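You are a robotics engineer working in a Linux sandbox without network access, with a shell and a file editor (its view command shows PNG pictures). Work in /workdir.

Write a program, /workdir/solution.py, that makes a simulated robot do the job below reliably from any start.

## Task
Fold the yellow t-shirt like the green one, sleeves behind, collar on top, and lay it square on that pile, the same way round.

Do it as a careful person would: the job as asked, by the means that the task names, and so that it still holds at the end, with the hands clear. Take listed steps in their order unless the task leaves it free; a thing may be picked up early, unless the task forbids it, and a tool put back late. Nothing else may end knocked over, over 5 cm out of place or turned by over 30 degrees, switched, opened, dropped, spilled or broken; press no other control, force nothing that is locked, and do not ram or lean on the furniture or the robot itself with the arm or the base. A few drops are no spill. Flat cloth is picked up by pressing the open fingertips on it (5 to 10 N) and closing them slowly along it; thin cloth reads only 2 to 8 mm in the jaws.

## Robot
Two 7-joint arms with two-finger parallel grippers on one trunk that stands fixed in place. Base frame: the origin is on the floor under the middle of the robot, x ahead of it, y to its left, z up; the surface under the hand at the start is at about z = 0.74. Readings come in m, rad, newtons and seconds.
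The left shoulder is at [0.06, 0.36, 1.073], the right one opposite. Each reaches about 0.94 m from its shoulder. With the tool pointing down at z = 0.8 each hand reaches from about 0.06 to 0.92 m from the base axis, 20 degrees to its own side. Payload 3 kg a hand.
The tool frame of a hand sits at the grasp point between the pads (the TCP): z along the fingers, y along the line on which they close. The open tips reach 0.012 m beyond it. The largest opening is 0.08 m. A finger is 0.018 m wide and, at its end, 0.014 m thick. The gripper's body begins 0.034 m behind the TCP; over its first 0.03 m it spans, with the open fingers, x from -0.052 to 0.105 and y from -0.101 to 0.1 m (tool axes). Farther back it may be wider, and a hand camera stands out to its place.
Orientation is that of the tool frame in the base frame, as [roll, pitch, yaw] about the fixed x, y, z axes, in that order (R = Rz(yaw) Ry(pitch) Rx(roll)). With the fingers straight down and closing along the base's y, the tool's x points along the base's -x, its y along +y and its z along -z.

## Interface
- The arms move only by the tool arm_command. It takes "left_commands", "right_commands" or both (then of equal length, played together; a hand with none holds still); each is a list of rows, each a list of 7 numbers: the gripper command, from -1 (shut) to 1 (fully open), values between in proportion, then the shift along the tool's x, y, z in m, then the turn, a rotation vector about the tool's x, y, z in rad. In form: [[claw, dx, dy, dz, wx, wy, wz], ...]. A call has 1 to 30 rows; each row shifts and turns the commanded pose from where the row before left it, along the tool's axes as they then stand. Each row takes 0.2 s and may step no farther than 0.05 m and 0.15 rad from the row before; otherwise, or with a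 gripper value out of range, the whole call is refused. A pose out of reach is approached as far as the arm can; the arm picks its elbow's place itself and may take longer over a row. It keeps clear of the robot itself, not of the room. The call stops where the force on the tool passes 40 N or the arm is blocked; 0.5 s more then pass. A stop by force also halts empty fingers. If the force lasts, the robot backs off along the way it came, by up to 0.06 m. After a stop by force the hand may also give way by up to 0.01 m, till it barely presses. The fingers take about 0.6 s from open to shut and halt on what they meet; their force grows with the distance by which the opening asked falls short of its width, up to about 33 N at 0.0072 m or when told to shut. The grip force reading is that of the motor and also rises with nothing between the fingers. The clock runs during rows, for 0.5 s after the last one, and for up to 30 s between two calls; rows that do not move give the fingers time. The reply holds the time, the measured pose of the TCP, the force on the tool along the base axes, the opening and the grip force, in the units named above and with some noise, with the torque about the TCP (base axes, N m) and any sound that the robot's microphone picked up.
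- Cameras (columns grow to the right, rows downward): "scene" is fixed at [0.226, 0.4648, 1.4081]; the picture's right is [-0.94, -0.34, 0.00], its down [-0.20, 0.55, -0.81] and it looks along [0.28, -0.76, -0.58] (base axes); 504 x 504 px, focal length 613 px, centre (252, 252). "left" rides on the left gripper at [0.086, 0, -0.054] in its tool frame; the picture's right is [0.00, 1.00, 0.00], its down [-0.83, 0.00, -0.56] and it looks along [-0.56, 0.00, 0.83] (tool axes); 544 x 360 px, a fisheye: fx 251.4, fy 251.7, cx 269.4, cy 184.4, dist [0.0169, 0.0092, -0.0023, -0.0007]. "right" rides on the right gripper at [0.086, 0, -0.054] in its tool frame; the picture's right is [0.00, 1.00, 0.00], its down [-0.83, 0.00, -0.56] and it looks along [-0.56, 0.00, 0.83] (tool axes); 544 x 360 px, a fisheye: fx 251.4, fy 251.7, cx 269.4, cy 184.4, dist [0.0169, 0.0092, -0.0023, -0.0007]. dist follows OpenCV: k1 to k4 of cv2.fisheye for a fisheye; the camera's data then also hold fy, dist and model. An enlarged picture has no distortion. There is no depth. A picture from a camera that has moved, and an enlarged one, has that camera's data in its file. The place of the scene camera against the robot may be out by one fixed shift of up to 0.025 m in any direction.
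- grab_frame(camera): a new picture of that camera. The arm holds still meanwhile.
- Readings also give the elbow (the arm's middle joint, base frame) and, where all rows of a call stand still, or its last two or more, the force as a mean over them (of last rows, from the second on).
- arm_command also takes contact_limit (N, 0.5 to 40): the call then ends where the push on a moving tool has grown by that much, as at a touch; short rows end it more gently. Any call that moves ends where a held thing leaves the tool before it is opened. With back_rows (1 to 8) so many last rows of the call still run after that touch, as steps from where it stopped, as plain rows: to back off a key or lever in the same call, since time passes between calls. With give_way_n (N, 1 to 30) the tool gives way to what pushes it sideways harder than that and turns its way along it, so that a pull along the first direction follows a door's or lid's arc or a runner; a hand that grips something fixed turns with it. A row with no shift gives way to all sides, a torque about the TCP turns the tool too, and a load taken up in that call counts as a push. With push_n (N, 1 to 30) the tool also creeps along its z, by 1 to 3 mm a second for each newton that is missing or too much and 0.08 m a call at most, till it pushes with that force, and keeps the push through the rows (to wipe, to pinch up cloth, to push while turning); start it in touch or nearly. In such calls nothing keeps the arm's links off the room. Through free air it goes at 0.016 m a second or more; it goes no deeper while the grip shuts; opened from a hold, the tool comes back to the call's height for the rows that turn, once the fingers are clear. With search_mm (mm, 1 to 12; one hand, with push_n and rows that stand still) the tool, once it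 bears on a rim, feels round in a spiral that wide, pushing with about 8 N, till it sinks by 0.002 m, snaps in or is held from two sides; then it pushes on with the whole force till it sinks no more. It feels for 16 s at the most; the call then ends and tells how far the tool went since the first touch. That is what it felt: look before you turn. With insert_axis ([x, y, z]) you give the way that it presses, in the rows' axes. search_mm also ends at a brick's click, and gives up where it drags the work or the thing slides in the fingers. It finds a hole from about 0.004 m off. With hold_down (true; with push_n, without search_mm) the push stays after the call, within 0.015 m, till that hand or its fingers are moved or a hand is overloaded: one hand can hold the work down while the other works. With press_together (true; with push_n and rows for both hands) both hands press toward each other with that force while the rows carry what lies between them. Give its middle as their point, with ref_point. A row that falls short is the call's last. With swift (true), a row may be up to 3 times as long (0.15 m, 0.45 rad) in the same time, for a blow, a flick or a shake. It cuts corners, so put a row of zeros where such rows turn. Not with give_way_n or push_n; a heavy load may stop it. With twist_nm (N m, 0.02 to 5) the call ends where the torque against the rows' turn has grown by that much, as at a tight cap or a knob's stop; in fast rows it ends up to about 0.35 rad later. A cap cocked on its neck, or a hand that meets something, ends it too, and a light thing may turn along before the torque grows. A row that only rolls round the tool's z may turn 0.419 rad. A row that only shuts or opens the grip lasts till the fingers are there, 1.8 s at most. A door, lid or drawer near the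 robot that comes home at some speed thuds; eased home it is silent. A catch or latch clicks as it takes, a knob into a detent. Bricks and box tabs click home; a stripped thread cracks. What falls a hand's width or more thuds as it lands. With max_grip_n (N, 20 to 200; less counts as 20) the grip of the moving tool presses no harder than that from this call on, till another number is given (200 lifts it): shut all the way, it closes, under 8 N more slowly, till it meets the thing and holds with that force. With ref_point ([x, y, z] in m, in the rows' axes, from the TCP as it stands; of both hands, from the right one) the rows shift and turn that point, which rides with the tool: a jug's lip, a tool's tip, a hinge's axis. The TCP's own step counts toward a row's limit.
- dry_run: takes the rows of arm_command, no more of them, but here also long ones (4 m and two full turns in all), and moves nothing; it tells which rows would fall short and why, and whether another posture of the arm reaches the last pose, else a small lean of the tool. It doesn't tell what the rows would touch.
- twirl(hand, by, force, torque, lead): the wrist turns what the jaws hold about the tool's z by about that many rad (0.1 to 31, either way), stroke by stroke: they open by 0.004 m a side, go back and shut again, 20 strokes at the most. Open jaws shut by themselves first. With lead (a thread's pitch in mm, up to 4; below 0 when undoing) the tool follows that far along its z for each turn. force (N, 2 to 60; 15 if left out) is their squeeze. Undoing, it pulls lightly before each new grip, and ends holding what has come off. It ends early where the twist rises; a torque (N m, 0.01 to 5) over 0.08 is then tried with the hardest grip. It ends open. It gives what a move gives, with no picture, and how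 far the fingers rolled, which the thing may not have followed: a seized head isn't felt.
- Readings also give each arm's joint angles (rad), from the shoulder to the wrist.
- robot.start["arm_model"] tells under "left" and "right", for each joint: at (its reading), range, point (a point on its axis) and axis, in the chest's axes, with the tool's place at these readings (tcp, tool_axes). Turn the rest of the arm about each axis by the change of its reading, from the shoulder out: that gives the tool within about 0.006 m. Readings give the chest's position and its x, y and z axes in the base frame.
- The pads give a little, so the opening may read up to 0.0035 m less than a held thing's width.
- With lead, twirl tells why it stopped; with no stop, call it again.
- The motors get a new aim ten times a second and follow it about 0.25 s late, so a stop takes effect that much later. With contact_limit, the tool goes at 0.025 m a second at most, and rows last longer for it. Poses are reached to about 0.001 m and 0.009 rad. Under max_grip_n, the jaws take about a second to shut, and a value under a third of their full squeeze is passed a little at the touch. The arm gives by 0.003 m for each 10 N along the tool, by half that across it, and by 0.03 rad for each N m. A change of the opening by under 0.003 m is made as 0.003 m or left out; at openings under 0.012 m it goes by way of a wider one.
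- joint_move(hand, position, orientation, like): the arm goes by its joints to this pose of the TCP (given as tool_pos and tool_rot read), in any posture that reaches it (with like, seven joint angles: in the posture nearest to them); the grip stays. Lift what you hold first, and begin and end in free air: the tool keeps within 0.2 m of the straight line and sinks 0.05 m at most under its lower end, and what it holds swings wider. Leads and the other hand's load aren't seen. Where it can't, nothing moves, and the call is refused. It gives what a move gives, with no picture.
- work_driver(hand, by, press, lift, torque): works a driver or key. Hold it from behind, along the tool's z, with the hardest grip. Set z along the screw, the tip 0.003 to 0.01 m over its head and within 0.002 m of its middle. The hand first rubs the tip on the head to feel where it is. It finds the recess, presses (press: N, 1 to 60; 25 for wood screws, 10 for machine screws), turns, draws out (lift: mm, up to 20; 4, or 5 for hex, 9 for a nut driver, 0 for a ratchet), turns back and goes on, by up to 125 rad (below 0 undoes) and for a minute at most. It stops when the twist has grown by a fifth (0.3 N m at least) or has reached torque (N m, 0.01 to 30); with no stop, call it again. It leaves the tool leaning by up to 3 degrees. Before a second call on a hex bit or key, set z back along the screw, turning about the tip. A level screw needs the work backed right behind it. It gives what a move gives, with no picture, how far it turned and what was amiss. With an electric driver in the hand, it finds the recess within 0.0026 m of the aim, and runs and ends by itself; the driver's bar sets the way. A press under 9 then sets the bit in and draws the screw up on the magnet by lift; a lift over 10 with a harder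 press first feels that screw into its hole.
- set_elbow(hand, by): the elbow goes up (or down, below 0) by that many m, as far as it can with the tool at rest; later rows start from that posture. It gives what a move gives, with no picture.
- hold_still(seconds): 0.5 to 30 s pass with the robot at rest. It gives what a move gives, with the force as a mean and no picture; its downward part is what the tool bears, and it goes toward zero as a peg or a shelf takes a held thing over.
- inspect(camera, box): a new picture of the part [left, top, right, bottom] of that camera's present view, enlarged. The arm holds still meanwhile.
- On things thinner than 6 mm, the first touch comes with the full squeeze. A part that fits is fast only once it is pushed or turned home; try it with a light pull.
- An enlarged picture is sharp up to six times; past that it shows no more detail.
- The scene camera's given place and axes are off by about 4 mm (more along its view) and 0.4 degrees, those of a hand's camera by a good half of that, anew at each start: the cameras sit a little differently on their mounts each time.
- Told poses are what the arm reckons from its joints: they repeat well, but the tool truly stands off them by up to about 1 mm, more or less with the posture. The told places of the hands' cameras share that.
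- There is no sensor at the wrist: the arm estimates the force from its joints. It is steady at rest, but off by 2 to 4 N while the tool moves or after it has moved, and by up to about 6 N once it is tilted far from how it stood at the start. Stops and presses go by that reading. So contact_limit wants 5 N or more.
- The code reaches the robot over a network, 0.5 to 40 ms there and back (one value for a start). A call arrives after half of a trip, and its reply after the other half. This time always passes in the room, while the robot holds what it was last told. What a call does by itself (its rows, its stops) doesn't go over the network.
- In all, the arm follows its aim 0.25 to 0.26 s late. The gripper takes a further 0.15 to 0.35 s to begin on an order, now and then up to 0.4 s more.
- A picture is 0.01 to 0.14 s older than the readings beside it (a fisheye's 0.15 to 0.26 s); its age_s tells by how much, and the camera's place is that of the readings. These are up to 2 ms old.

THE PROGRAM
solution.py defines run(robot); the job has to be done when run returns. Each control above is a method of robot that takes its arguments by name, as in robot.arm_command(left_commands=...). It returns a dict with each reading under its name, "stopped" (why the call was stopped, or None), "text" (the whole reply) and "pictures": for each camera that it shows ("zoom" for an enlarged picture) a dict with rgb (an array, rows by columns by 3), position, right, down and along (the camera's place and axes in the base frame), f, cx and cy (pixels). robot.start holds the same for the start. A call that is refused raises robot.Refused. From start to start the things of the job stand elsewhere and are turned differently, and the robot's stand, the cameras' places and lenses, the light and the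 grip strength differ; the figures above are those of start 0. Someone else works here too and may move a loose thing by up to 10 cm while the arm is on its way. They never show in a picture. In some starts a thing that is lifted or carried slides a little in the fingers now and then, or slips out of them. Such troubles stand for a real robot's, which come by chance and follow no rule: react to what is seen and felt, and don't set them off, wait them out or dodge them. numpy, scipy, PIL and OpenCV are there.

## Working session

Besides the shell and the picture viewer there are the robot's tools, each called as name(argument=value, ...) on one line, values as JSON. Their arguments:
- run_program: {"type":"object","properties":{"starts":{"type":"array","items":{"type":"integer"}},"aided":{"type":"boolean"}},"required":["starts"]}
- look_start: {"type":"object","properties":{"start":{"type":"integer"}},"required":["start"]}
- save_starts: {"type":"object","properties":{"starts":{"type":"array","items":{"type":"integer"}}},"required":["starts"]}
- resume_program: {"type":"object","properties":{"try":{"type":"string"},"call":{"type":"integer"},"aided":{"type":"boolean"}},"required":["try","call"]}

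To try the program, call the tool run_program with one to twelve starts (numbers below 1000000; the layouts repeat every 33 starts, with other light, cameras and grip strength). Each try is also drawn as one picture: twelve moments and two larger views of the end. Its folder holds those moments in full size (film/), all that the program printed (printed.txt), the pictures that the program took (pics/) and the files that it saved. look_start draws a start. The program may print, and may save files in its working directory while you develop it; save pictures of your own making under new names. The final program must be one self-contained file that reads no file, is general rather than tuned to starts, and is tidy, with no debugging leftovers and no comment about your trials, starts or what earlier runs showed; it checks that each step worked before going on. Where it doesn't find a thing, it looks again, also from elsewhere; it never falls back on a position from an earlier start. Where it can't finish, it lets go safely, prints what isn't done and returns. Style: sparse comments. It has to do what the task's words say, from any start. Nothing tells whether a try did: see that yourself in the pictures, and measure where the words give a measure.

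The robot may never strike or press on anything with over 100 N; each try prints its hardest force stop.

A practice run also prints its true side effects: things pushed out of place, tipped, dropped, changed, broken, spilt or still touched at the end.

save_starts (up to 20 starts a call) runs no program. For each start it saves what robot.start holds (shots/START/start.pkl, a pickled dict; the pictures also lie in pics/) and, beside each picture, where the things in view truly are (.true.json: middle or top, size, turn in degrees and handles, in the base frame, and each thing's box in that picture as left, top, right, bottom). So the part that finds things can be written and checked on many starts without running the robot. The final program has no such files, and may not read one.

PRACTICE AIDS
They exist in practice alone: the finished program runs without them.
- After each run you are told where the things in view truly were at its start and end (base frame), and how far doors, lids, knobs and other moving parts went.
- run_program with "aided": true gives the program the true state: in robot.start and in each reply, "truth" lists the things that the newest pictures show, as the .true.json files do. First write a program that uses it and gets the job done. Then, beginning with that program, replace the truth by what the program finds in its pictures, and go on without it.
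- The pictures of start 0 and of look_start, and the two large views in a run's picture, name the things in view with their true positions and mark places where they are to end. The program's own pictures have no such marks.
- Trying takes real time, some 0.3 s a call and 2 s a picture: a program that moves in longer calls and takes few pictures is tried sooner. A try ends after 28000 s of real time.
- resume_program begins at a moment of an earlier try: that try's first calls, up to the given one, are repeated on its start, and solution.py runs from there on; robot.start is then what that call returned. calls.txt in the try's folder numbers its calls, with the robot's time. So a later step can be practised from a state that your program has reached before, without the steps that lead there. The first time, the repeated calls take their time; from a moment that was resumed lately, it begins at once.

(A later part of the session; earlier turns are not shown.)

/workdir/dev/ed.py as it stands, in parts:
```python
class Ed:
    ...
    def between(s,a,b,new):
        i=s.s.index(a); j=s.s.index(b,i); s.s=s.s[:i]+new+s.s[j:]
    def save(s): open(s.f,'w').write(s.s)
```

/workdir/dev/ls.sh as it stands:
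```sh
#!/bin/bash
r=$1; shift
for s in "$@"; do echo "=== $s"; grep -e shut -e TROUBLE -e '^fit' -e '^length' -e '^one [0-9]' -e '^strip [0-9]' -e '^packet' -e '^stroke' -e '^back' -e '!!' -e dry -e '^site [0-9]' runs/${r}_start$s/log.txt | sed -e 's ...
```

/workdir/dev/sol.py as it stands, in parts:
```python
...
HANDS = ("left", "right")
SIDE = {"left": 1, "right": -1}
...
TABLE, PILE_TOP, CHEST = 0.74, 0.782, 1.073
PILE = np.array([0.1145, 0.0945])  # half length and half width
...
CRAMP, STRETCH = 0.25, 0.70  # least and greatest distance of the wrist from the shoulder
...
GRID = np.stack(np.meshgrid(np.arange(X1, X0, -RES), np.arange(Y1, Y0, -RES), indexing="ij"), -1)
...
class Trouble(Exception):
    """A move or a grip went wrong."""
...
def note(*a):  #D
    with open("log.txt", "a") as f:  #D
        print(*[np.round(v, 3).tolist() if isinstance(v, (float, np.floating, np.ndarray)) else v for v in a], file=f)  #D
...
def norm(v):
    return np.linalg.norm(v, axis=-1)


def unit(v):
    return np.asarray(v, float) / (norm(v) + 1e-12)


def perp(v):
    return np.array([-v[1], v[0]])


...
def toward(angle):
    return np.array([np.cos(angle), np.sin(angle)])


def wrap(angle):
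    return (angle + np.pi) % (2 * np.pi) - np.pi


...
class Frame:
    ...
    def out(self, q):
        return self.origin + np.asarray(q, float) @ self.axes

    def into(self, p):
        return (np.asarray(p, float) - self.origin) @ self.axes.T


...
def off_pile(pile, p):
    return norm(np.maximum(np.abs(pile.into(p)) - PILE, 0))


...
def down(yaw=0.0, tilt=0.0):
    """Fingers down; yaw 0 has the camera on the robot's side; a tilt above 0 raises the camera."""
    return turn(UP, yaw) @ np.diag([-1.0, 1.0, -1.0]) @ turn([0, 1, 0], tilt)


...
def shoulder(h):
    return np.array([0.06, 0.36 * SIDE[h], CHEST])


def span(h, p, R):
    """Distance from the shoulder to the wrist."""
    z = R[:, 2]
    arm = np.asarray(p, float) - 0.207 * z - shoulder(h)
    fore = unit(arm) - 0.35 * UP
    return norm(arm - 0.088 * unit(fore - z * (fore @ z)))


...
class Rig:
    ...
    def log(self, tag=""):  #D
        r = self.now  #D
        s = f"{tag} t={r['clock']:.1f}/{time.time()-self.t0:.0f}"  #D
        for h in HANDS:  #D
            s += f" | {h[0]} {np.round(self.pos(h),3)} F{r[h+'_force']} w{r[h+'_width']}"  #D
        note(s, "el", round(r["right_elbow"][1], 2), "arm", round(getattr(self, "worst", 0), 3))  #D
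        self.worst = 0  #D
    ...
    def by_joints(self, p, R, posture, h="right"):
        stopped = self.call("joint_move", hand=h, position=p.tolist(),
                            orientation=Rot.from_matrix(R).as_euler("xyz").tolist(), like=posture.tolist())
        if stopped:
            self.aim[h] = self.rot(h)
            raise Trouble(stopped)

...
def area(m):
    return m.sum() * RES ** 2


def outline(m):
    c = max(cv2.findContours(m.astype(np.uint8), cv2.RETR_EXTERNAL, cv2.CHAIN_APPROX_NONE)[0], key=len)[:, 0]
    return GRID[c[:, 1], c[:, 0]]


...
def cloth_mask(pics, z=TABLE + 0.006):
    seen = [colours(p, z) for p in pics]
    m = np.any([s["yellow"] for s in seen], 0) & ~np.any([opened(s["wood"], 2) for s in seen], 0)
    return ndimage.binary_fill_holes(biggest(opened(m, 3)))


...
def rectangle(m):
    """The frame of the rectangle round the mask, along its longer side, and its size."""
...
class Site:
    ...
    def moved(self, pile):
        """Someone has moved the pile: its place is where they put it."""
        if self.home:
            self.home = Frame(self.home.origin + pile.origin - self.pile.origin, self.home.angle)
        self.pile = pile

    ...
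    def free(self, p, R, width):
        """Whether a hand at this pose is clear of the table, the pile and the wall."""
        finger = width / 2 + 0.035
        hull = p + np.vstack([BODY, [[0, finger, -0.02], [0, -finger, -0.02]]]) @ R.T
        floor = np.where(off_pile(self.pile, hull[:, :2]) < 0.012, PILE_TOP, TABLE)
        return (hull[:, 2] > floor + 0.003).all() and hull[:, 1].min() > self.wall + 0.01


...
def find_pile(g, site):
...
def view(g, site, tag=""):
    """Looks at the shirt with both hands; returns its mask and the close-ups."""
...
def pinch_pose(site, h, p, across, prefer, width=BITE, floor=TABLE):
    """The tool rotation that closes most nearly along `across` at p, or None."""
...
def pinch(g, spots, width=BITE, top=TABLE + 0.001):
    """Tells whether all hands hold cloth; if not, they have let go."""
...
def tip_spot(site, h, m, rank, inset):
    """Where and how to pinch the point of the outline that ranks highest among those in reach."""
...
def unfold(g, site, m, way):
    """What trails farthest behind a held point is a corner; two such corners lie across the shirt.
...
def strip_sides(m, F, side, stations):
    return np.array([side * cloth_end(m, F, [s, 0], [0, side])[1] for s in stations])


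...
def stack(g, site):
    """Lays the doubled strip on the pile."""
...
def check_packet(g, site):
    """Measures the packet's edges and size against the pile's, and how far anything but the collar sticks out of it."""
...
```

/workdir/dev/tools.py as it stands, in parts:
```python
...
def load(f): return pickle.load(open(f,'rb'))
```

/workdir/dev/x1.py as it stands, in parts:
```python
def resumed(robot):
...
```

View /workdir/runs/033_start106/film.png

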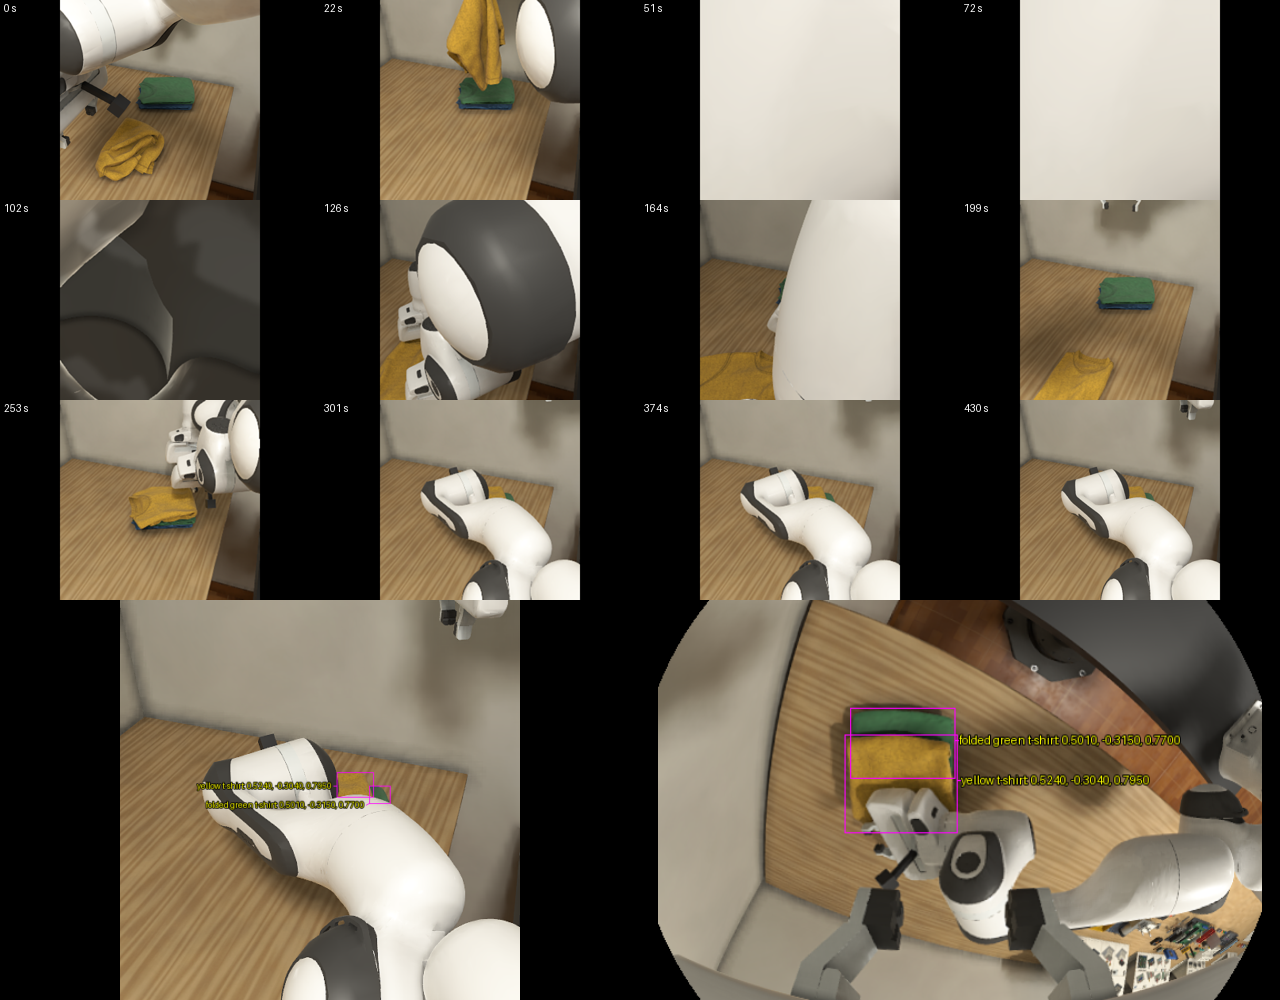

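```bash
cd /workdir && cat dev/am.py dev/x1.py dev/cap.py dev/ed.py; grep -n -e '^pile' -e '^goal' -e '^site' runs/033_start106/log.txt | cut -c1-150; awk '$2>255 && $2<290' runs/033_start106/calls.txt | tr '\n' ';'
```

```text
ARM_MODEL = {'left': {'at': [0.55885, -0.02653, 0.06824, 2.22268, 0.00262, 0.94562, 0.6264], 'range': [[-2.86234, 2.86234], [-1.72788, 1.72788], [-2.86234, 2.86234], [0.10472, 3.03687], [-2.86234, 2.86234], [-0.57596, 3.12414], [-3.64774, 2.07694]], 'point': [[0.06, 0.36, 0.0], [0.06, 0.36, 0.0], [0.0529, 0.3645, 0.3159], [0.1196, 0.3161, 0.3181], [0.411, 0.1052, 0.1602], [0.411, 0.1052, 0.1602], [0.4823, 0.0537, 0.0532]], 'axis': [[0.0, 0.0, -1.0], [0.5303, 0.8478, 0.0], [0.0225, -0.0141, -0.9996], [0.5869, 0.8097, 0.0018], [-0.6571, 0.475, 0.5854], [0.5857, 0.8105, -0.0003], [0.0002, 0.0002, 1.0]], 'slides': [False, False, False, False, False, False, False], 'tcp': [0.4823, 0.0536, -0.0468], 'tool_axes': [[-1.0, -0.0007, 0.0002], [-0.0007, 1.0, -0.0002], [-0.0002, -0.0002, -1.0]]}, 'right': {'at': [-0.02304, -0.53966, 0.07924, 2.76914, 0.05027, 0.91089, 0.01239], 'range': [[-2.86234, 2.86234], [-1.72788, 1.72788], [-2.86234, 2.86234], [0.10472, 3.03687], [-2.86234, 2.86234], [-0.57596, 3.12414], [-3.64774, 2.07694]], 'point': [[0.06, -0.36, 0.0], [0.06, -0.36, 0.0], [-0.1023, -0.3563, 0.2711], [-0.0316, -0.3514, 0.3134], [0.3223, -0.3424, 0.1432], [0.3223, -0.3424, 0.1432], [0.4103, -0.3412, 0.0362]], 'axis': [[0.0, 0.0, 1.0], [0.023, 0.9997, 0.0], [-0.5137, 0.0118, 0.8579], [-0.0449, 0.9982, -0.0406], [0.7903, 0.0106, -0.6127], [-0.0141, 0.9999, -0.0009], [0.0004, -0.0009, -1.0]], 'slides': [False, False, False, False, False, False, False], 'tcp': [0.4103, -0.3413, -0.0638], 'tool_axes': [[-1.0, -0.0018, -0.0004], [-0.0018, 1.0, -0.0009], [0.0004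, -0.0009, -1.0]]}}


def resumed(robot):
    if "arm_model" not in robot.start:
        robot.start["arm_model"] = ARM_MODEL
    g = Rig(robot)
    site = Site.__new__(Site)
    k = min(STATES, key=lambda k: abs(k - robot.start["clock"]))
    site.edge, site.wall, site.high, pile, site.shirt = STATES[k]
    site.pile, site.home, site.line, g.wall = Frame(pile[:2], np.radians(pile[2])), None, max(site.edge + 0.16, 0.48), site.wall
    return g, site


STATES = {192.5: (0.288, -0.588, 0.41, (0.564, -0.272, -21.8), np.array([0.54, 0.16])),
          267.8: (0.288, -0.638, 0.36, (0.495, -0.361, -10.3), np.array([0.53, 0.12]))}


def run(robot):
    g, site = resumed(robot)
    site.home = Frame([0.548, -0.358], np.radians(-25.8))
    try:
        stack(g, site)
        check_packet(g, site)
        note("off", return_pile(g, site))
        g.tuck_right()
        g.hurry({h: (None, None, 1.0) for h in HANDS} | {"left": ([0.4, 0.3, 1.2], outward("left"), 1.0)})
        g.picture("scene", tag="end")
    except Trouble as why:
        note("TROUBLE", why)


_run = run  #D
def run(robot):  #D
    try:  #D
        _run(robot)  #D
    except SystemExit:  #D
        print("time cap")  #D
class Ed:
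    def __init__(s,f='/workdir/dev/sol.py'): s.f=f; s.s=open(f).read()
    def rep(s,a,b,cnt=1):
        assert s.s.count(a)>=1,a
        s.s=s.s.replace(a,b,cnt)
    def between(s,a,b,new):
        i=s.s.index(a); j=s.s.index(b,i); s.s=s.s[:i]+new+s.s[j:]
    def save(s): open(s.f,'w').write(s.s)
1:site 0.284 -0.584 0.418 [0.546, -0.44] [0.554, -0.105]
4:pile [0.54, -0.42] 20.15 wall -0.588 0.10199999809265137 []
59:pile [0.54, -0.421] 20.14 wall -0.588 0.1340000033378601 []
60:goal [0.525, -0.301] strain 0.129
67:pile [0.514, -0.305] 25.227 wall -0.588 0.0860000029206276 []
68:goal [0.514, -0.305] strain 0.009
188 255.3 s arm_command;189 255.4 s dry_run;190 256.9 s arm_command;191 262.6 s joint_move;192 262.7 s grab_frame;193 262.7 s inspect;194 262.9 s dry_run;195 265.8 s arm_command;196 265.8 s grab_frame;197 265.9 s grab_frame;198 266.0 s inspect;199 266.1 s inspect;200 269.5 s joint_move;201 269.6 s dry_run;202 272.4 s arm_command;203 272.4 s dry_run;204 274.4 s arm_command;205 281.7 s arm_command;206 281.8 s dry_run;207 286.0 s arm_command;208 286.1 s dry_run;209 288.0 s arm_command;210 288.1 s dry_run;211 288.8 s arm_command;212 288.9 s dry_run;213 289.7 s arm_command;214 289.7 s dry_run;
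```

```bash
cd /workdir && for s in 108 101 111 115; do W=150 bash dev/ls.sh 033 $s | grep -v -e shut -e '^back' -e '^stroke'; done
```

```text
=== 108
site 0.278 -0.568 0.412 [0.545, -0.356] [0.532, -0.083]
fit top 0.201 [0.599, -0.041] -157.092 hem -0.204 -162.95 off [-0.264, -0.012] area 0.028 bs [1024.0, 0.0] front False smooth False
length 0.202
length 0.388
length 0.391
fit top 0.574 [0.446, 0.177] -31.484 hem 0.314 158.639 off [-0.424, -0.007] area 0.082 bs [521.0, 8.0] front False smooth False
fit top 0.449 [0.799, 0.034] 163.126 hem 0.312 160.617 off [-0.014, -0.037] area 0.121 bs [146.0, 2.0] front True smooth True
fit top 0.449 [0.795, 0.027] 161.194 hem 0.323 160.626 off [-0.014, -0.03] area 0.122 bs [139.0, 4.0] front True smooth True
length 0.429
length 0.375
length 0.402
fit top 0.284 [0.545, 0.104] -9.358 hem -0.039 146.414 off [-0.41, 0.091] area 0.059 bs [825.0, 56.0] front False smooth False
fit top 0.292 [0.547, 0.103] -9.035 hem 0.01 5.708 off [-0.262, 0.045] area 0.059 bs [825.0, 53.0] front False smooth False
fit top 0.282 [0.546, 0.107] -10.522 hem 0.018 5.412 off [-0.259, 0.041] area 0.059 bs [818.0, 57.0] front False smooth False
length 0.417
length 0.356
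length 0.41
fit top 0.526 [0.569, -0.054] 50.294 hem 0.298 -157.298 off [-0.409, 0.098] area 0.071 bs [673.0, 1.0] front False smooth False
length 0.434
fit top 0.369 [0.41, 0.152] -15.26 hem 0.454 -177.481 off [-0.416, -0.065] area 0.103 bs [394.0, 37.0] front False smooth False
fit top 0.57 [0.36, 0.016] 28.029 hem 0.627 38.448 off [-0.046, 0.01] area 0.119 bs [158.0, 1.0] front False smooth False
fit top 0.419 [0.793, -0.016] 160.013 hem 0.498 154.44 off [-0.006, -0.017] area 0.125 bs [129.0, 0.0] front True smooth True
fit top 0.681 [0.742, -0.043] 139.698 hem 0.614 140.192 off [-0.007, 0.009] area 0.133 bs [42.0, 0.0] front True smooth True
one 0.652 [0.51, -0.044] 86.359 sides [0.08, 0.084, 0.087, 0.085, 0.088] bs 0.0 0.68
strip 0.74 [0.518, -0.043] 88.199 widths [0.163, 0.166, 0.171, 0.169, 0.165] bs 0.0 0.0
strip 0.733 [0.521, -0.043] 88.292 widths [0.165, 0.165, 0.169, 0.171, 0.167] bs 0.0 0.0
packet edges [[-0.003, -0.0], [0.005, 0.008]] size [-0.003, 0.012] sticking 0.011 bare/green 0.0 0.0
=== 101
site 0.284 -0.634 0.36 [0.495, -0.432] [0.509, -0.225]
fit top 0.269 [0.583, -0.227] 178.437 hem -0.163 177.614 off [-0.263, -0.053] area 0.031 bs [1000.0, 0.0] front False smooth False
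length 0.231
length 0.405
fit top 0.428 [0.521, -0.065] 39.912 hem 0.273 -153.198 off [-0.426, 0.01] area 0.08 bs [570.0, 19.0] front False smooth False
length 0.454
fit top 0.328 [0.56, -0.133] 45.669 hem 0.448 -146.151 off [-0.42, 0.015] area 0.068 bs [671.0, 8.0] front False smooth False
fit top 0.33 [0.564, -0.137] 47.055 hem 0.4 3.955 off [-0.253, -0.058] area 0.068 bs [675.0, 9.0] front False smooth False
length 0.448
 !! nip stopped in row 3 (right hand): the force on the tool passed its limit at 40 N (the readings are from after the stop); the commanded pose is no
fit top 0.31 [0.574, 0.21] -54.838 hem 0.635 152.179 off [-0.428, -0.061] area 0.079 bs [600.0, 38.0] front False smooth False
length 0.499
fit top 0.779 [0.508, -0.113] 43.452 hem 0.232 95.288 off [-0.209, 0.169] area 0.098 bs [409.0, 3.0] front False smooth False
fit top 0.666 [0.756, -0.125] 129.3 hem 0.701 128.937 off [-0.003, -0.01] area 0.135 bs [52.0, 0.0] front True smooth True
one 0.605 [0.526, -0.097] 90.432 sides [0.085, 0.084, 0.083, 0.083, 0.084] bs 0.0 1.84
strip 0.717 [0.531, -0.096] 90.185 widths [0.165, 0.163, 0.165, 0.167, 0.167] bs 0.0 0.0
strip 0.723 [0.53, -0.095] 90.03 widths [0.167, 0.163, 0.165, 0.167, 0.167] bs 0.0 0.0
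packet edges [[-0.009, 0.011], [0.013, 0.008]] size [0.002, 0.02] sticking 0.012 bare/green 0.0 0.0
=== 111
site 0.324 -0.54 0.464 [0.563, -0.373] [0.537, -0.052]
fit top 0.184 [0.616, -0.037] 176.309 hem -0.207 169.755 off [-0.264, -0.013] area 0.028 bs [1029.0, 0.0] front False smooth False
length 0.273
length 0.376
length 0.34
length 0.358
fit top 0.348 [0.636, -0.097] 63.886 hem 0.13 -133.179 off [-0.416, 0.064] area 0.055 bs [766.0, 0.0] front False smooth False
fit top 0.339 [0.647, -0.102] 64.856 hem -0.307 39.322 off [-0.103, -0.027] area 0.055 bs [765.0, 0.0] front False smooth False
length 0.435
fit top 0.383 [0.546, 0.147] -36.191 hem 0.294 152.408 off [-0.424, -0.004] area 0.071 bs [652.0, 20.0] front False smooth False
length 0.459
fit top 0.747 [0.493, -0.066] 41.113 hem 0.358 0.04 off [-0.197, -0.051] area 0.091 bs [452.0, 1.0] front True smooth False
fit top 0.603 [0.379, -0.02] 13.368 hem 0.706 10.403 off [-0.017, -0.013] area 0.137 bs [40.0, 1.0] front True smooth True
one 0.577 [0.53, -0.099] 90.876 sides [0.086, 0.083, 0.084, 0.085, 0.084] bs 0.0 2.6
strip 0.528 [0.528, -0.1] 90.592 widths [0.151, 0.151, 0.155, 0.163, 0.169] bs 0.0 0.0
strip 0.563 [0.532, -0.097] 90.572 widths [0.155, 0.155, 0.155, 0.164, 0.169] bs 0.0 0.0
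 !! nip stopped in row 6 (right hand): the held thing left the tool; the commanded pose is now the measured one ['stopped in row 6 (right hand): the h
packet edges [[-0.005, 0.002], [0.001, 0.007]] size [-0.003, 0.008] sticking 0.011 bare/green 0.0 0.0
=== 115
site 0.326 -0.534 0.472 [0.52, -0.293] [0.554, -0.086]
fit top 0.237 [0.623, -0.042] -158.588 hem -0.179 -165.204 off [-0.262, -0.014] area 0.029 bs [1008.0, 0.0] front False smooth False
length 0.204
length 0.46
fit top 0.319 [0.767, 0.103] 167.66 hem 0.336 156.968 off [-0.246, -0.01] area 0.066 bs [761.0, 48.0] front False smooth False
length 0.372
length 0.325
length 0.339
length 0.404
fit top 0.809 [0.514, 0.049] 44.711 hem 0.034 24.669 off [-0.154, -0.03] area 0.094 bs [426.0, 2.0] front False smooth False
fit top 0.657 [0.784, 0.026] 149.567 hem 0.5 146.53 off [-0.007, -0.016] area 0.128 bs [64.0, 0.0] front True smooth True
one 0.418 [0.509, -0.033] 86.076 sides [0.086, 0.083, 0.086, 0.085, 0.082] bs 19.76 11.36
strip 0.634 [0.511, -0.047] 85.799 widths [0.169, 0.171, 0.169, 0.169, 0.165] bs 0.0 0.0
strip 0.644 [0.513, -0.044] 85.475 widths [0.17, 0.171, 0.17, 0.17, 0.166] bs 0.0 0.0
packet edges [[0.008, -0.0], [0.019, -0.004]] size [0.008, 0.015] sticking 0.013 bare/green 0.0 0.0
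```

```bash
cd /workdir && cat > dev/prof.py <<'E'
"""packet profiles: prof.py run start..."""
import sys,glob,pickle,re; sys.path.insert(0,'/workdir/dev')
import sol; from sol import *
sol.note=lambda *a:None
L=[];R=[]
S=np.array([-0.095,-0.06,-0.02,0.02,0.05,0.08])
for st in sys.argv[2:]:
    d=f'runs/{sys.argv[1]}_start{st}'; t=open(d+'/log.txt').read()
    fs=sorted(glob.glob(d+'/v*.pkl'))
    ks=[i for i,f in enumerate(fs) if 'upper_r' in f]
    for k,pk in zip(ks,re.finditer('^packet.*',t,re.M)):
        pic=pickle.load(open([f for f in fs[k:] if 'pile_rz' in f][0],'rb'))
        m=re.findall(r'^pile \[([-\d.]+), ([-\d.]+)\] ([-\d.]+) wall',t[:pk.start()],re.M)[-1]
        P=Frame([float(m[0]),float(m[1])],np.radians(float(m[2])))
        M=cloth_mask([pic],PILE_TOP+0.014)
        l,r=(strip_sides(M,P,s,S) for s in (1,-1)); L.append(l);R.append(r)
        F,size=rectangle(M)
        w=re.findall(r'widths (\[[^]]*\])',t[:pk.start()])[-1]
        print(st,'ang %4.0f'%np.degrees(P.angle),'L',(1000*l).round().astype(int),'R',(1000*r).round().astype(int),'W',(1000*(l+r)).round().astype(int),'rect',(1000*size).round(),'fill %.3f'%(area(M)/size.prod()),'rot %.1f'%np.degrees(wrap(2*(F.angle-P.angle))/2),w)
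print('mean L',(1000*np.mean(L,0)).round(),'R',(1000*np.mean(R,0)).round())
E
python3 dev/prof.py 033 99 100 101 103 104 106 108 109 111 115 120 122; tail -5 runs/033_start99/printed.txt; grep -h '^back' runs/033_start99/log.txt | cut -c1-300
```

```text
99 ang   -1 L [80 83 87 88 88 87] R [ 90  90  94 101  99  89] W [170 173 181 189 187 176] rect [221. 189.] fill 0.906 rot -0.5 [0.171, 0.169, 0.169, 0.169, 0.171]
100 ang   40 L [ 87  94 103 105 107  98] R [ 90  93  99 100  99  89] W [177 187 202 205 206 187] rect [233. 207.] fill 0.880 rot 1.8 [0.171, 0.169, 0.171, 0.171, 0.173]
101 ang  -10 L [ 91  95 105 108 103 103] R [ 81  84  91 101 101  95] W [172 179 196 209 204 198] rect [228. 210.] fill 0.868 rot -2.0 [0.167, 0.163, 0.165, 0.167, 0.167]
103 ang    9 L [ 86  91  97 103 102  93] R [80 86 88 91 93 90] W [166 177 185 194 195 183] rect [234. 197.] fill 0.879 rot -0.1 [0.163, 0.161, 0.163, 0.169, 0.167]
104 ang   21 L [ 77  85  91 109  97 102] R [86 90 96 96 97 91] W [163 175 187 205 194 193] rect [231. 207.] fill 0.856 rot 2.8 [0.163, 0.157, 0.161, 0.163, 0.167]
106 ang   25 L [ 81  84  89 101 110 109] R [88 87 95 98 94 82] W [169 171 184 199 204 191] rect [236. 209.] fill 0.830 rot 5.7 [0.163, 0.159, 0.161, 0.165, 0.171]
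108 ang  -22 L [ 84  85  88  97 100  99] R [ 87  88  94 102  98  88] W [171 173 182 199 198 187] rect [226. 201.] fill 0.876 rot 1.7 [0.165, 0.165, 0.169, 0.171, 0.167]
109 ang   -7 L [83 86 87 88 91 91] R [ 87  87  92  99 101 101] W [170 173 179 187 192 192] rect [230. 193.] fill 0.893 rot -2.3 [0.169, 0.163, 0.165, 0.169, 0.171]
111 ang    3 L [80 79 89 96 87 87] R [82 88 92 97 99 92] W [162 167 181 193 186 179] rect [226. 196.] fill 0.873 rot -0.6 [0.155, 0.155, 0.155, 0.164, 0.169]
115 ang   -9 L [ 87  95 104 111 113 102] R [80 72 86 91 92 90] W [167 167 190 202 205 192] rect [237. 204.] fill 0.861 rot 0.3 [0.17, 0.171, 0.17, 0.17, 0.166]
120 ang   -9 L [78 81 85 94 94 91] R [ 95  98 106 106 105 103] W [173 179 191 200 199 194] rect [236. 204.] fill 0.885 rot 1.4 [0.177, 0.173, 0.169, 0.167, 0.165]
122 ang    6 L [84 85 87 93 96 99] R [ 87  95 105 113 105  99] W [171 180 192 206 201 198] rect [233. 210.] fill 0.858 rot 0.8 [0.177, 0.175, 0.173, 0.175, 0.171]
mean L [83. 87. 93. 99. 99. 97.] R [ 86.  88.  95. 100.  99.  92.]
The shirt lies folded on the pile.
back [0.428, -0.334] home [0.422, -0.331] []
```

```bash
cd /workdir && python3 - <<'E'
import glob,pickle,cv2,numpy as np
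rows=[]
for st in (99,100,101,106,122):
    d=f'runs/033_start{st}'
    fs=[sorted(glob.glob(d+f'/v*_{k}.pkl'))[0] for k in ('lower_l','lower_r','upper_l')]
    rows.append(np.hstack([pickle.load(open(f,'rb'))['rgb'][...,::-1] for f in fs]))
cv2.imwrite('dev/m1.png',np.vstack(rows))
E
ls runs/033_start100/film
```

```text
00_0s.png
01_17s.png
02_31s.png
03_55s.png
04_84s.png
05_112s.png
06_128s.png
07_160s.png
08_189s.png
09_228s.png
10_253s.png
11_300s.png
```

View /workdir/dev/m1.png

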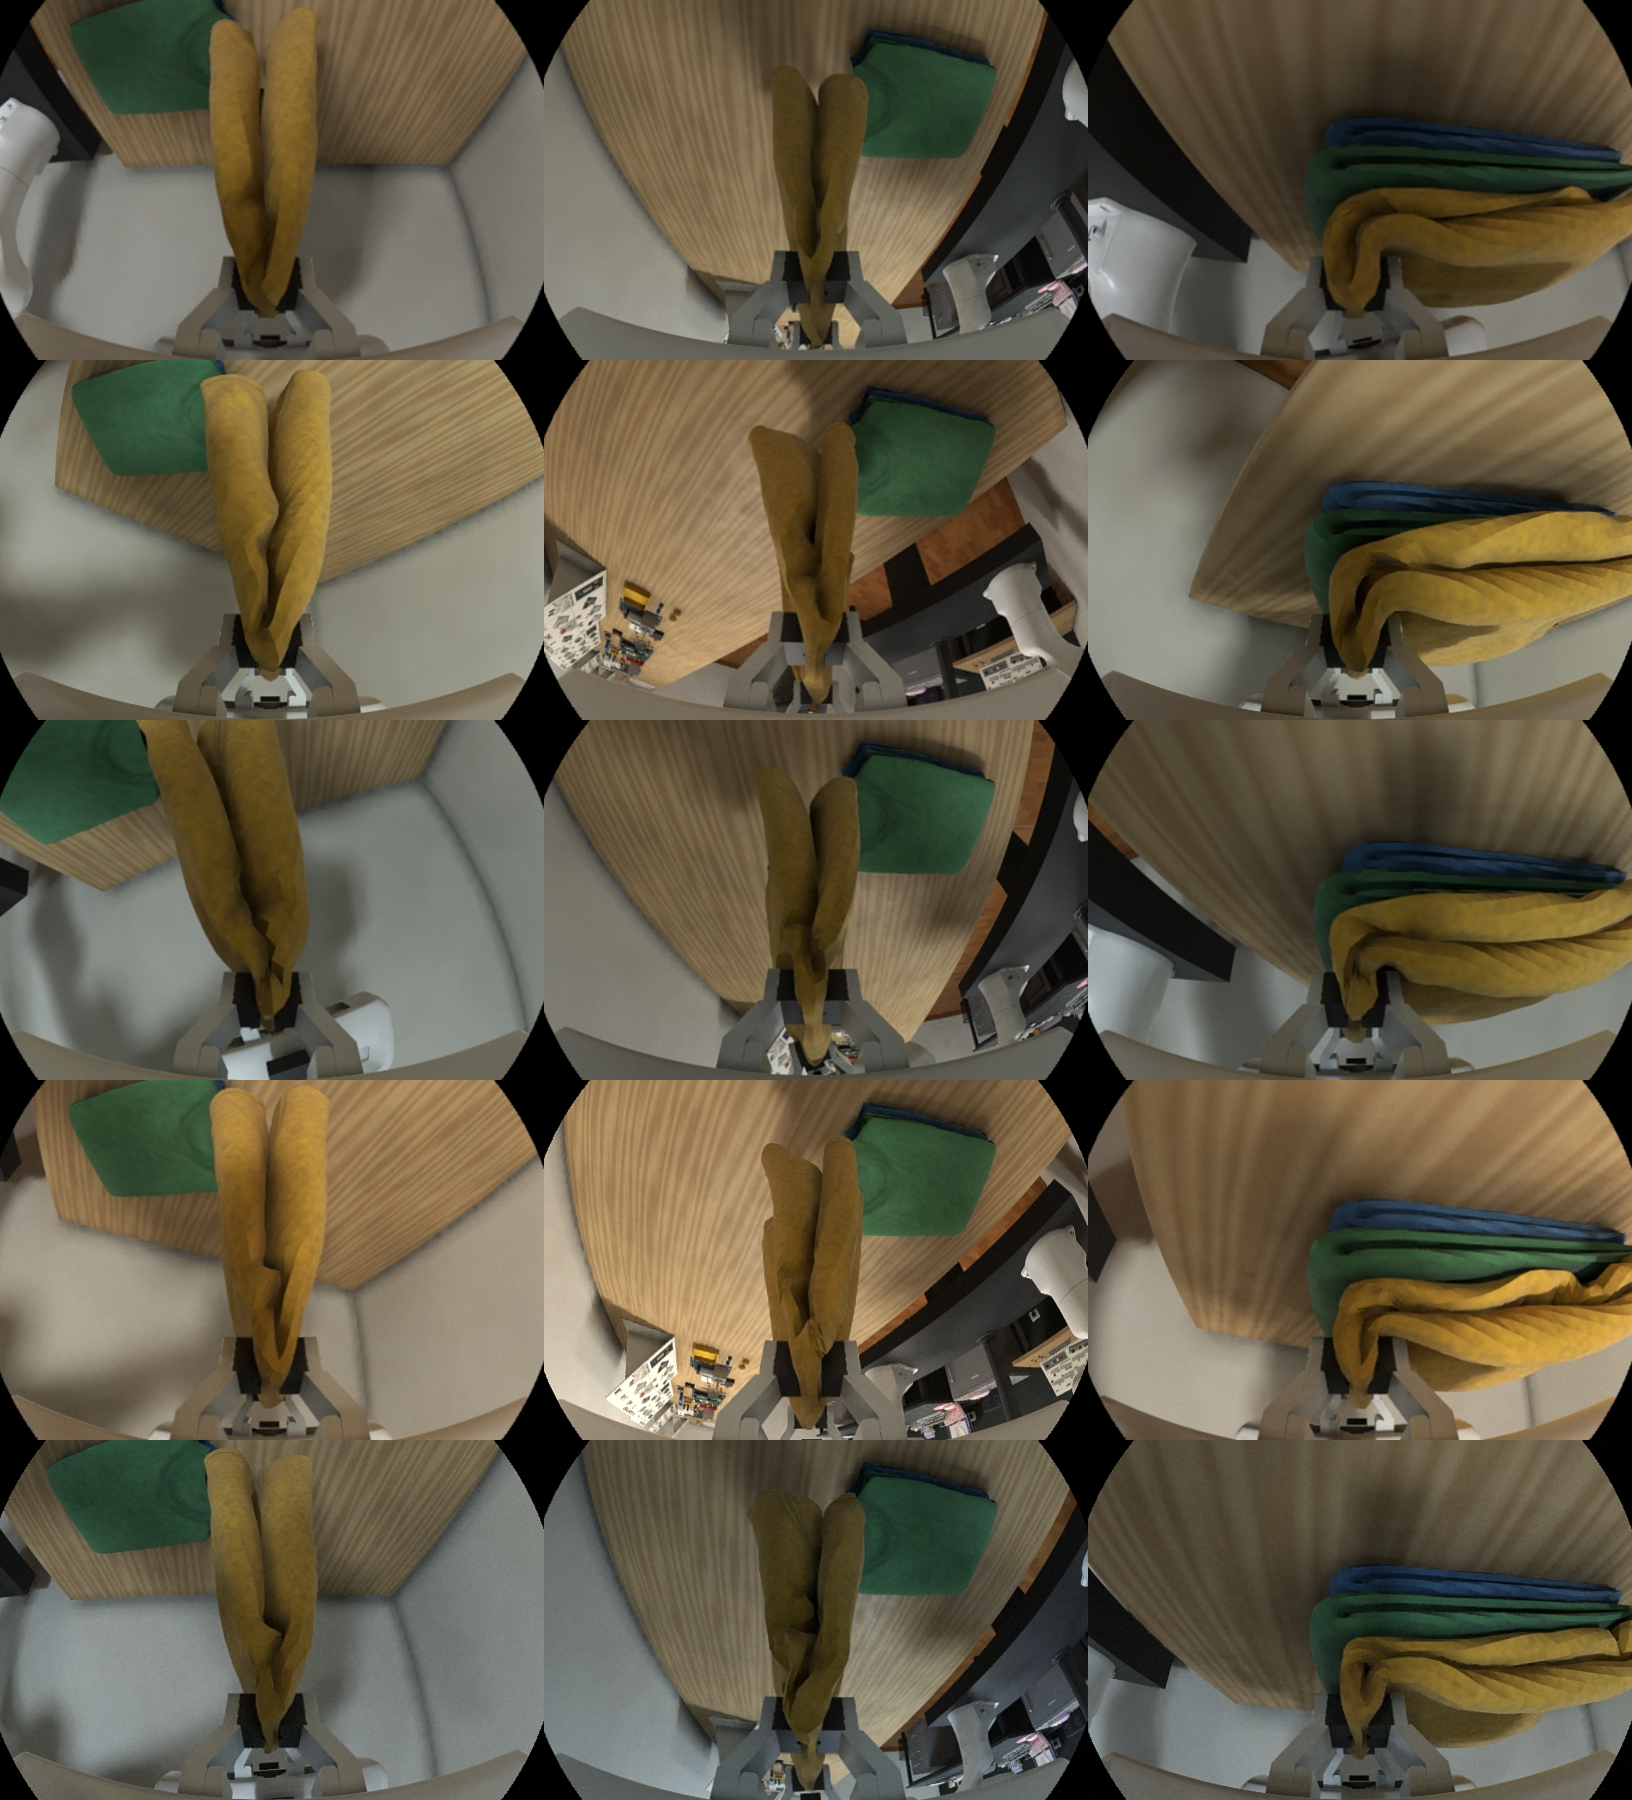

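```bash
cd /workdir && for d in $(ls runs | cut -d_ -f1 | sort -u); do f=$(ls -d runs/${d}_* | head -1); echo "$d n=$(ls -d runs/${d}_* | wc -l) $(basename $f) $(grep -h -e '^GAP' -e '^CREASE' -e '^FOLD' -e '^TILTS' $f/solution.py | sed 's/ *#.*//' | tr '\n' ';' | sed 's/np.array//g') $(grep -h '^packet' runs/${d}_*/log.txt 2>/dev/null | head -2 | cut -c1-90 | tr '\n' '|')"; done 2>/dev/null | tail -22
```

```text
012 n=1 012_start25 FOLD = 0.092; 
013 n=1 013_start25 FOLD = 0.092; packet t=180.6/156 | l [0.549 0.258 1.169] F[-2.4, -2.3, 1.6] w0.0799 | r [ 0.55  -0.081  |packet [ 0.00711276 -0.09961391] [0.25371116 0.10165808] 0.25351998464845255 0.00093130533|
014 n=2 014_start25  
015 n=2 015_start25  
016 n=2 016_start12  
017 n=1 017_start25 FOLD = 0.092; 
018 n=12 018_start0  
019 n=2 019_start0  
020 n=12 020_start0 FOLD = 0.095; 
021 n=8 021_start0 FOLD = 0.095; 
022 n=8 022_start0 FOLD = 0.095; 
023 n=8 023_start10 FOLD = 0.095; packet edges [-0.012, 0.004, -0.013, 0.01] bare/stray 5.28 0.0 neck 0 [{'name': 'yellow t-|packet edges [-0.027, 0.034, 0.01, 0.012] bare/stray 24.8 12.68 neck 0.0020000000949949026|
024 n=8 024_start0 FOLD = 0.097;CREASE = ([[0.408, 0.09], [0.047, FOLD]]); 
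025 n=8 025_start0 FOLD = 0.097;CREASE = ([[0.408, 0.09], [0.047, FOLD]]); 
026 n=8 026_start0 FOLD = 0.097;CREASE = ([[0.408, 0.09], [0.047, FOLD]]); packet edges [-0.0, 0.052, -0.015, 0.036] bare/stray 0.88 40.16 neck None [{'name': 'yello|packet edges [0.002, 0.047, -0.012, 0.036] bare/stray 5.48 30.28 neck None [{'name': 'yell|
027 n=1 027_start9 FOLD = 0.097;TILTS = (-0.42, -0.2);CREASE = ([[0.408, 0.09], [0.047, FOLD]]); packet edges [-0.002, 0.017, -0.011, 0.013] bare/stray 0.0 0.0 neck None [{'name': 'yellow|
028 n=1 028_start9 FOLD = 0.089;TILTS = (-0.42, -0.2);CREASE = ([[0.398, FOLD], [0.043, FOLD]]); 
029 n=1 029_start9 FOLD = 0.089;TILTS = (-0.42, -0.2);CREASE = ([[0.398, FOLD], [0.043, FOLD]]); packet edges [[-0.0, 0.001], [0.022, 0.01]] size [0.001, 0.032] bare/green 0.0 0.0 [{'name|
030 n=10 030_start0 FOLD = 0.084;GAP = 0.114;TILTS = (-0.42, -0.2);CREASE = ([[0.398, 0.081], [0.042, 0.086]]); 
031 n=8 031_start46 FOLD = 0.084;GAP = 0.114;TILTS = (-0.42, -0.2);CREASE = ([[0.398, 0.081], [0.042, 0.086]]); packet edges [[-0.002, 0.006], [-0.003, 0.004]] size [0.003, 0.001] bare/green 0.0 0.0 [{'|
032 n=10 032_start0 FOLD = 0.084;GAP = 0.114;TILTS = (-0.42, -0.2);CREASE = ([[0.398, 0.081], [0.042, 0.086]]); 
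033 n=12 033_start100 FOLD = 0.084;GAP = 0.114;TILTS = (-0.42, -0.2);CREASE = ([[0.398, 0.081], [0.042, 0.086]]); packet edges [[-0.002, 0.006], [0.012, 0.006]] size [0.004, 0.018] sticking 0.01 bare/gree|packet edges [[-0.009, 0.011], [0.013, 0.008]] size [0.002, 0.02] sticking 0.012 bare/gree|
```

```bash
cd /workdir && cat > dev/p15.py <<'E'
from dev.ed import Ed
e=Ed()
e.rep('''    def picture(self, h, box=None, tag=""):''','''    def tuck_left(self):
        self.by_joints(np.array([0.45, 0.25, 1.2]), down(), np.array([0.3, -0.3, 0, 2.1, 0, 1.3, 0.3]), "left")
        self.aim["left"] = down()

    def picture(self, h, box=None, tag=""):''')
e.rep('''for h in HANDS * 2] + [g.tuck_right]''','''for h in HANDS * 2] + [g.tuck_right, g.tuck_left] * 2''')
e.rep('''        if CRAMP < span(h, p, R) < STRETCH - 0.003 and site.free(p, R, width):''','''        if CRAMP < span(h, p + 0.006 * R[:, 2], R) < STRETCH - 0.002 and site.free(p, R, width):''')
e.between('def tip_spot','def string_out','''def tip_spot(site, h, m, rank, inset):
    """Where and how to pinch the point of the outline that ranks highest among those in easy reach."""
    C, P = outline(m)[::2], GRID[m]
    for tip in C[np.argsort(5 * (norm(C - shoulder(h)[:2]) - 0.79).clip(0) - rank(C))]:
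        way = unit(tip - P[norm(P - tip) < 0.045].mean(0))
        p, floor = tip - inset * way, TABLE
        if off_pile(site.pile, p) < 0.02:
            # Well inside the pile's edges, which the fingers must not catch.
            p, floor = site.pile.out(site.pile.into(p).clip(0.038 - PILE, PILE - 0.038)), PILE_TOP
        if norm(P - p).min() < 0.004 and p[0] > site.edge + 0.015 and norm(p - shoulder(h)[:2]) < 0.86:
            R = pinch_pose(site, h, p, perp(way), -SIDE[h] * np.pi / 2, 0.042, floor)
            if R is not None:
                return p, R, floor
    raise Trouble("the shirt is out of reach")


def take_tip(g, site, h, m, rank, inset=0.014, thick=0.002):
    p, R, floor = tip_spot(site, h, m, rank, inset)
    if floor == PILE_TOP:
        site.home, site.brushed = site.home or site.pile, True
    return pinch(g, {h: (p, R)}, 0.042, floor + thick)


''')
e.rep('''        self.home = None  # where the pile stood, once it has been slid
''','''        self.home, self.brushed = None, False  # where the pile stood, once it has been touched
''')
e.between('    def moved(self, pile):','    @property\n    def low','''    def moved(self, pile):
        """Unless the hands have dragged the pile, someone else has moved it, and its place is where they put it."""
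        if self.home and not self.brushed:
            self.home = Frame(self.home.origin + pile.origin - self.pile.origin, self.home.angle)
        self.pile, self.brushed = pile, False

''')
e.rep('tries = iter(range(24))','tries = iter(range(32))')
e.rep('''    top = centre - 0.15 * F.axis
''','')
e.rep('''"""Slides the pile into the reach of both hands; tells whether it had to."""''','''"""Slides the pile into the reach of both hands."""''')
e.rep('''TILTS = (-0.42, -0.2)  # the hands lean apart to hold it
''','')
e.rep('''LAYERS = 0.0028''','''TILTS = (-0.42, -0.2)  # they lean apart to make room for each other
LAYERS = 0.0028''')
e.save()
E
python3 -m dev.p15 && awk '$2>205 && $2<240' runs/033_start106/calls.txt | tr '\n' ';'; sed -n 55,82p runs/033_start106/log.txt | cut -c1-170
```

```text
149 207.5 s arm_command;150 207.6 s dry_run;151 213.2 s arm_command;152 213.2 s dry_run;153 214.1 s arm_command;154 214.1 s dry_run;155 215.8 s arm_command;156 219.3 s joint_move;157 219.4 s grab_frame;158 219.4 s inspect;159 219.6 s grab_frame;160 219.8 s dry_run;161 222.0 s arm_command;162 222.0 s grab_frame;163 222.1 s grab_frame;164 222.2 s inspect;165 222.2 s inspect;166 222.5 s dry_run;167 224.9 s arm_command;168 225.0 s dry_run;169 225.7 s arm_command;170 225.8 s dry_run;171 227.7 s arm_command;172 235.5 s arm_command;173 235.6 s dry_run;174 239.2 s arm_command;175 239.4 s dry_run;   neck 0.039 0.009
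strip 0.637 [0.539, -0.096] 90.764 widths [0.163, 0.159, 0.161, 0.167, 0.171] bare/stray cm2 0.0 0.0
   swing [0.003, -0.237, -0.024, 2.206, -0.002, 1.169, 1.478]
   pile [0.535, -0.423] 20.14 [0.218, 0.18] notch [0.009, -0.001]
pile [0.54, -0.421] 20.14 wall -0.588 0.1340000033378601 []
goal [0.525, -0.301] strain 0.129
stroke [0.552, -0.536] [-0.101, 0.995] 0.121 -69.86
   swing [1.321, 0.63, -1.354, 2.421, 0.766, 0.639, 0.618]
  down t=207.5/1698 | l [0.531 0.296 1.17 ] F[-1.7, 0.1, -0.4] w0.0799 | r [ 0.552 -0.536  0.763] F[-0.4, 0.6, -0.3] w0.0696 el -0.25 arm -0.516
  slid t=213.2/1708 | l [0.531 0.296 1.17 ] F[-1.8, 0.5, -0.2] w0.0799 | r [ 0.538 -0.41   0.764] F[0.8, -2.0, 0.5] w0.0696 el -0.19 arm -0.421
   swing [0.005, -0.241, 0.206, 2.204, 0.054, 1.175, 1.681]
   pile [0.509, -0.307] 25.227 [0.219, 0.179] notch [0.01, -0.001]
pile [0.514, -0.305] 25.227 wall -0.588 0.0860000029206276 []
goal [0.514, -0.305] strain 0.009
strip t=222.0/1725 | l [0.536 0.302 1.17 ] F[-0.9, -0.5, -2.2] w0.0799 | r [ 0.537 -0.037  1.17 ] F[-1.1, -1.3, 0.0] w0.0795 el -0.31 arm -0.462
   neck 0.039 0.008
strip 0.635 [0.539, -0.095] 90.738 widths [0.163, 0.159, 0.161, 0.165, 0.171] bare/stray cm2 0.0 0.0
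  spots [[0.238, -0.058], [0.238, 0.056]]
  near t=227.7/1737 | l [0.594 0.145 0.76 ] F[-0.5, -1.3, 4.5] w0.064 | r [0.481 0.143 0.758] F[0.0, -2.2, 4.8] w0.0637 el -0.12 arm -0.258
  shut* t=235.5/1812 | l [0.594 0.144 0.76 ] F[-1.6, -0.6, 7.4] w0.0073 | r [0.481 0.143 0.758] F[0.8, 1.8, 6.0] w0.0073 el -0.12 arm -0.217
  hung t=239.2/1846 | l [ 0.598 -0.005  1.016] F[-1.1, 0.5, -2.5] w0.0069 | r [ 0.48  -0.008  1.016] F[0.7, -0.3, -0.7] w0.0073 el -0.3 arm -0.41
  turned t=242.9/1884 | l [ 0.538 -0.051  1.121] F[-0.4, 0.1, -1.1] w0.0066 | r [ 0.588 -0.158  1.12 ] F[-1.6, -0.8, -1.0] w0.0069 el -0.33 arm -0.445
   track 0.747 0.52 -0.306 25.227 was [0.514, -0.305] 25.227
  upper t=251.0/2002 | l [ 0.408 -0.291  0.812] F[0.1, 2.4, 0.3] w0.0069 | r [ 0.458 -0.397  0.813] F[0.3, 1.3, 0.5] w0.0069 el -0.32 arm -0.495
   swing [0.03, -0.305, 0.171, 2.065, 0.052, 1.381, 1.681]
packet edges [[0.0, 0.007], [0.017, 0.004]] size [0.007, 0.021] sticking 0.02 bare/green 0.0 0.0
TROUBLE the shirt does not lie square on the pile
flat t=265.8/2059 | l [ 0.513 -0.037  1.172] F[-1.1, -0.8, -1.0] w0.0795 | r [ 0.513 -0.378  1.17 ] F[-0.7, -1.1, -1.8] w0.0795 el -0.4 arm -0.554
```

```bash
cd /workdir && cat > dev/x2.py <<'E'


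STATES = {222.2: (0.284, -0.588, 0.418, (0.514, -0.305, 25.227), np.array([0.537, 0.12]))}
EXTRA, REDO = -0.2, True
_take = take_middle


def take_middle(g, site):
    global TILTS
    r = _take(g, site)
    TILTS = tuple(t + EXTRA for t in TILTS)
    return r


def fetch_pile(*a):
    pass


def run(robot):
    g, site = resumed(robot)
    site.home = Frame([0.54, -0.421], np.radians(20.14))
    note("pile", site.pile.origin, np.degrees(site.pile.angle), "wall")
    try:
        stack(g, site)
        try:
            check_packet(g, site)
        except Untidy as why:
            note("TROUBLE", why)
        if REDO:
            m, pics = view(g, site, "flat")
            note("unfold", unfold(g, site, m, toward(4.1)))
            view(g, site, "flat")
            find_pile(g, site)
    except Trouble as why:
        note("TROUBLE", why)
E
cat dev/sol.py dev/am.py dev/x2.py > solution.py
```

```text
(no output)
```

resume_program(try="033_start106", call=165)

```text
start 106: the program crashed; ended at 222 s after 0 calls; force stops 0; side effects: tee pile was pushed out of place; picture: runs/034_start106/film.png
truly, at the start (base frame, m): yellow t-shirt middle [0.542, -0.11, 0.77], its own corners (two of the hem, then the upper outer ends) [[0.513, -0.087, 0.741], [0.542, -0.036, 0.742], [0.511, -0.064, 0.763], [0.574, -0.121, 0.741]], the middle of its top edge [0.595, -0.061, 0.743], 21% lying open; folded green t-shirt middle [0.539, -0.424, 0.771], turned -71.0 degrees; folded blue t-shirt middle [0.547, -0.414, 0.75], turned -74.0 degrees
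truly, at the end (base frame, m): yellow t-shirt middle [0.536, 0.118, 0.749], its own corners (two of the hem, then the upper outer ends) [[0.575, 0.35, 0.746], [0.515, 0.332, 0.742], [0.597, 0.024, 0.741], [0.51, 0.007, 0.749]], the middle of its top edge [0.528, -0.083, 0.742], 49% lying open
Traceback (most recent call last):
  File "solution.py", line 1355, in run
    g, site = resumed(robot)
              ^^^^^^^
NameError: name 'resumed' is not defined
```

```bash
cd /workdir && python3 - <<'E'
s=open('dev/x1.py').read()
i=s.index('STATES = {')
open('dev/am.py','a').write(s[:i].rstrip()+'\n')
open('dev/x1.py','w').write('\n\n'+s[i:])
E
cat dev/sol.py dev/am.py dev/x2.py > solution.py; python3 -m pyflakes solution.py 2>/dev/null | head
```

```text
(no output)
```

resume_program(try="033_start106", call=165)

```text
start 106: the program ran to its end; ended at 331 s after 96 calls; force stops 1, the hardest at 40 N; side effects: tee pile was pushed out of place; picture: runs/035_start106/film.png
truly, at the start (base frame, m): yellow t-shirt middle [0.542, -0.11, 0.77], its own corners (two of the hem, then the upper outer ends) [[0.513, -0.087, 0.741], [0.542, -0.036, 0.742], [0.511, -0.064, 0.763], [0.574, -0.121, 0.741]], the middle of its top edge [0.595, -0.061, 0.743], 21% lying open; folded green t-shirt middle [0.539, -0.424, 0.771], turned -71.0 degrees; folded blue t-shirt middle [0.547, -0.414, 0.75], turned -74.0 degrees
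truly, at the end (base frame, m): yellow t-shirt middle [0.621, 0.139, 0.751], its own corners (two of the hem, then the upper outer ends) [[0.664, 0.181, 0.745], [0.727, 0.326, 0.747], [0.418, 0.246, 0.748], [0.747, -0.094, 0.757]], the middle of its top edge [0.52, 0.005, 0.742], 64% lying open; folded green t-shirt middle [0.511, -0.306, 0.771], turned -66.0 degrees; folded blue t-shirt middle [0.522, -0.313, 0.75], turned -68.0 degrees
```

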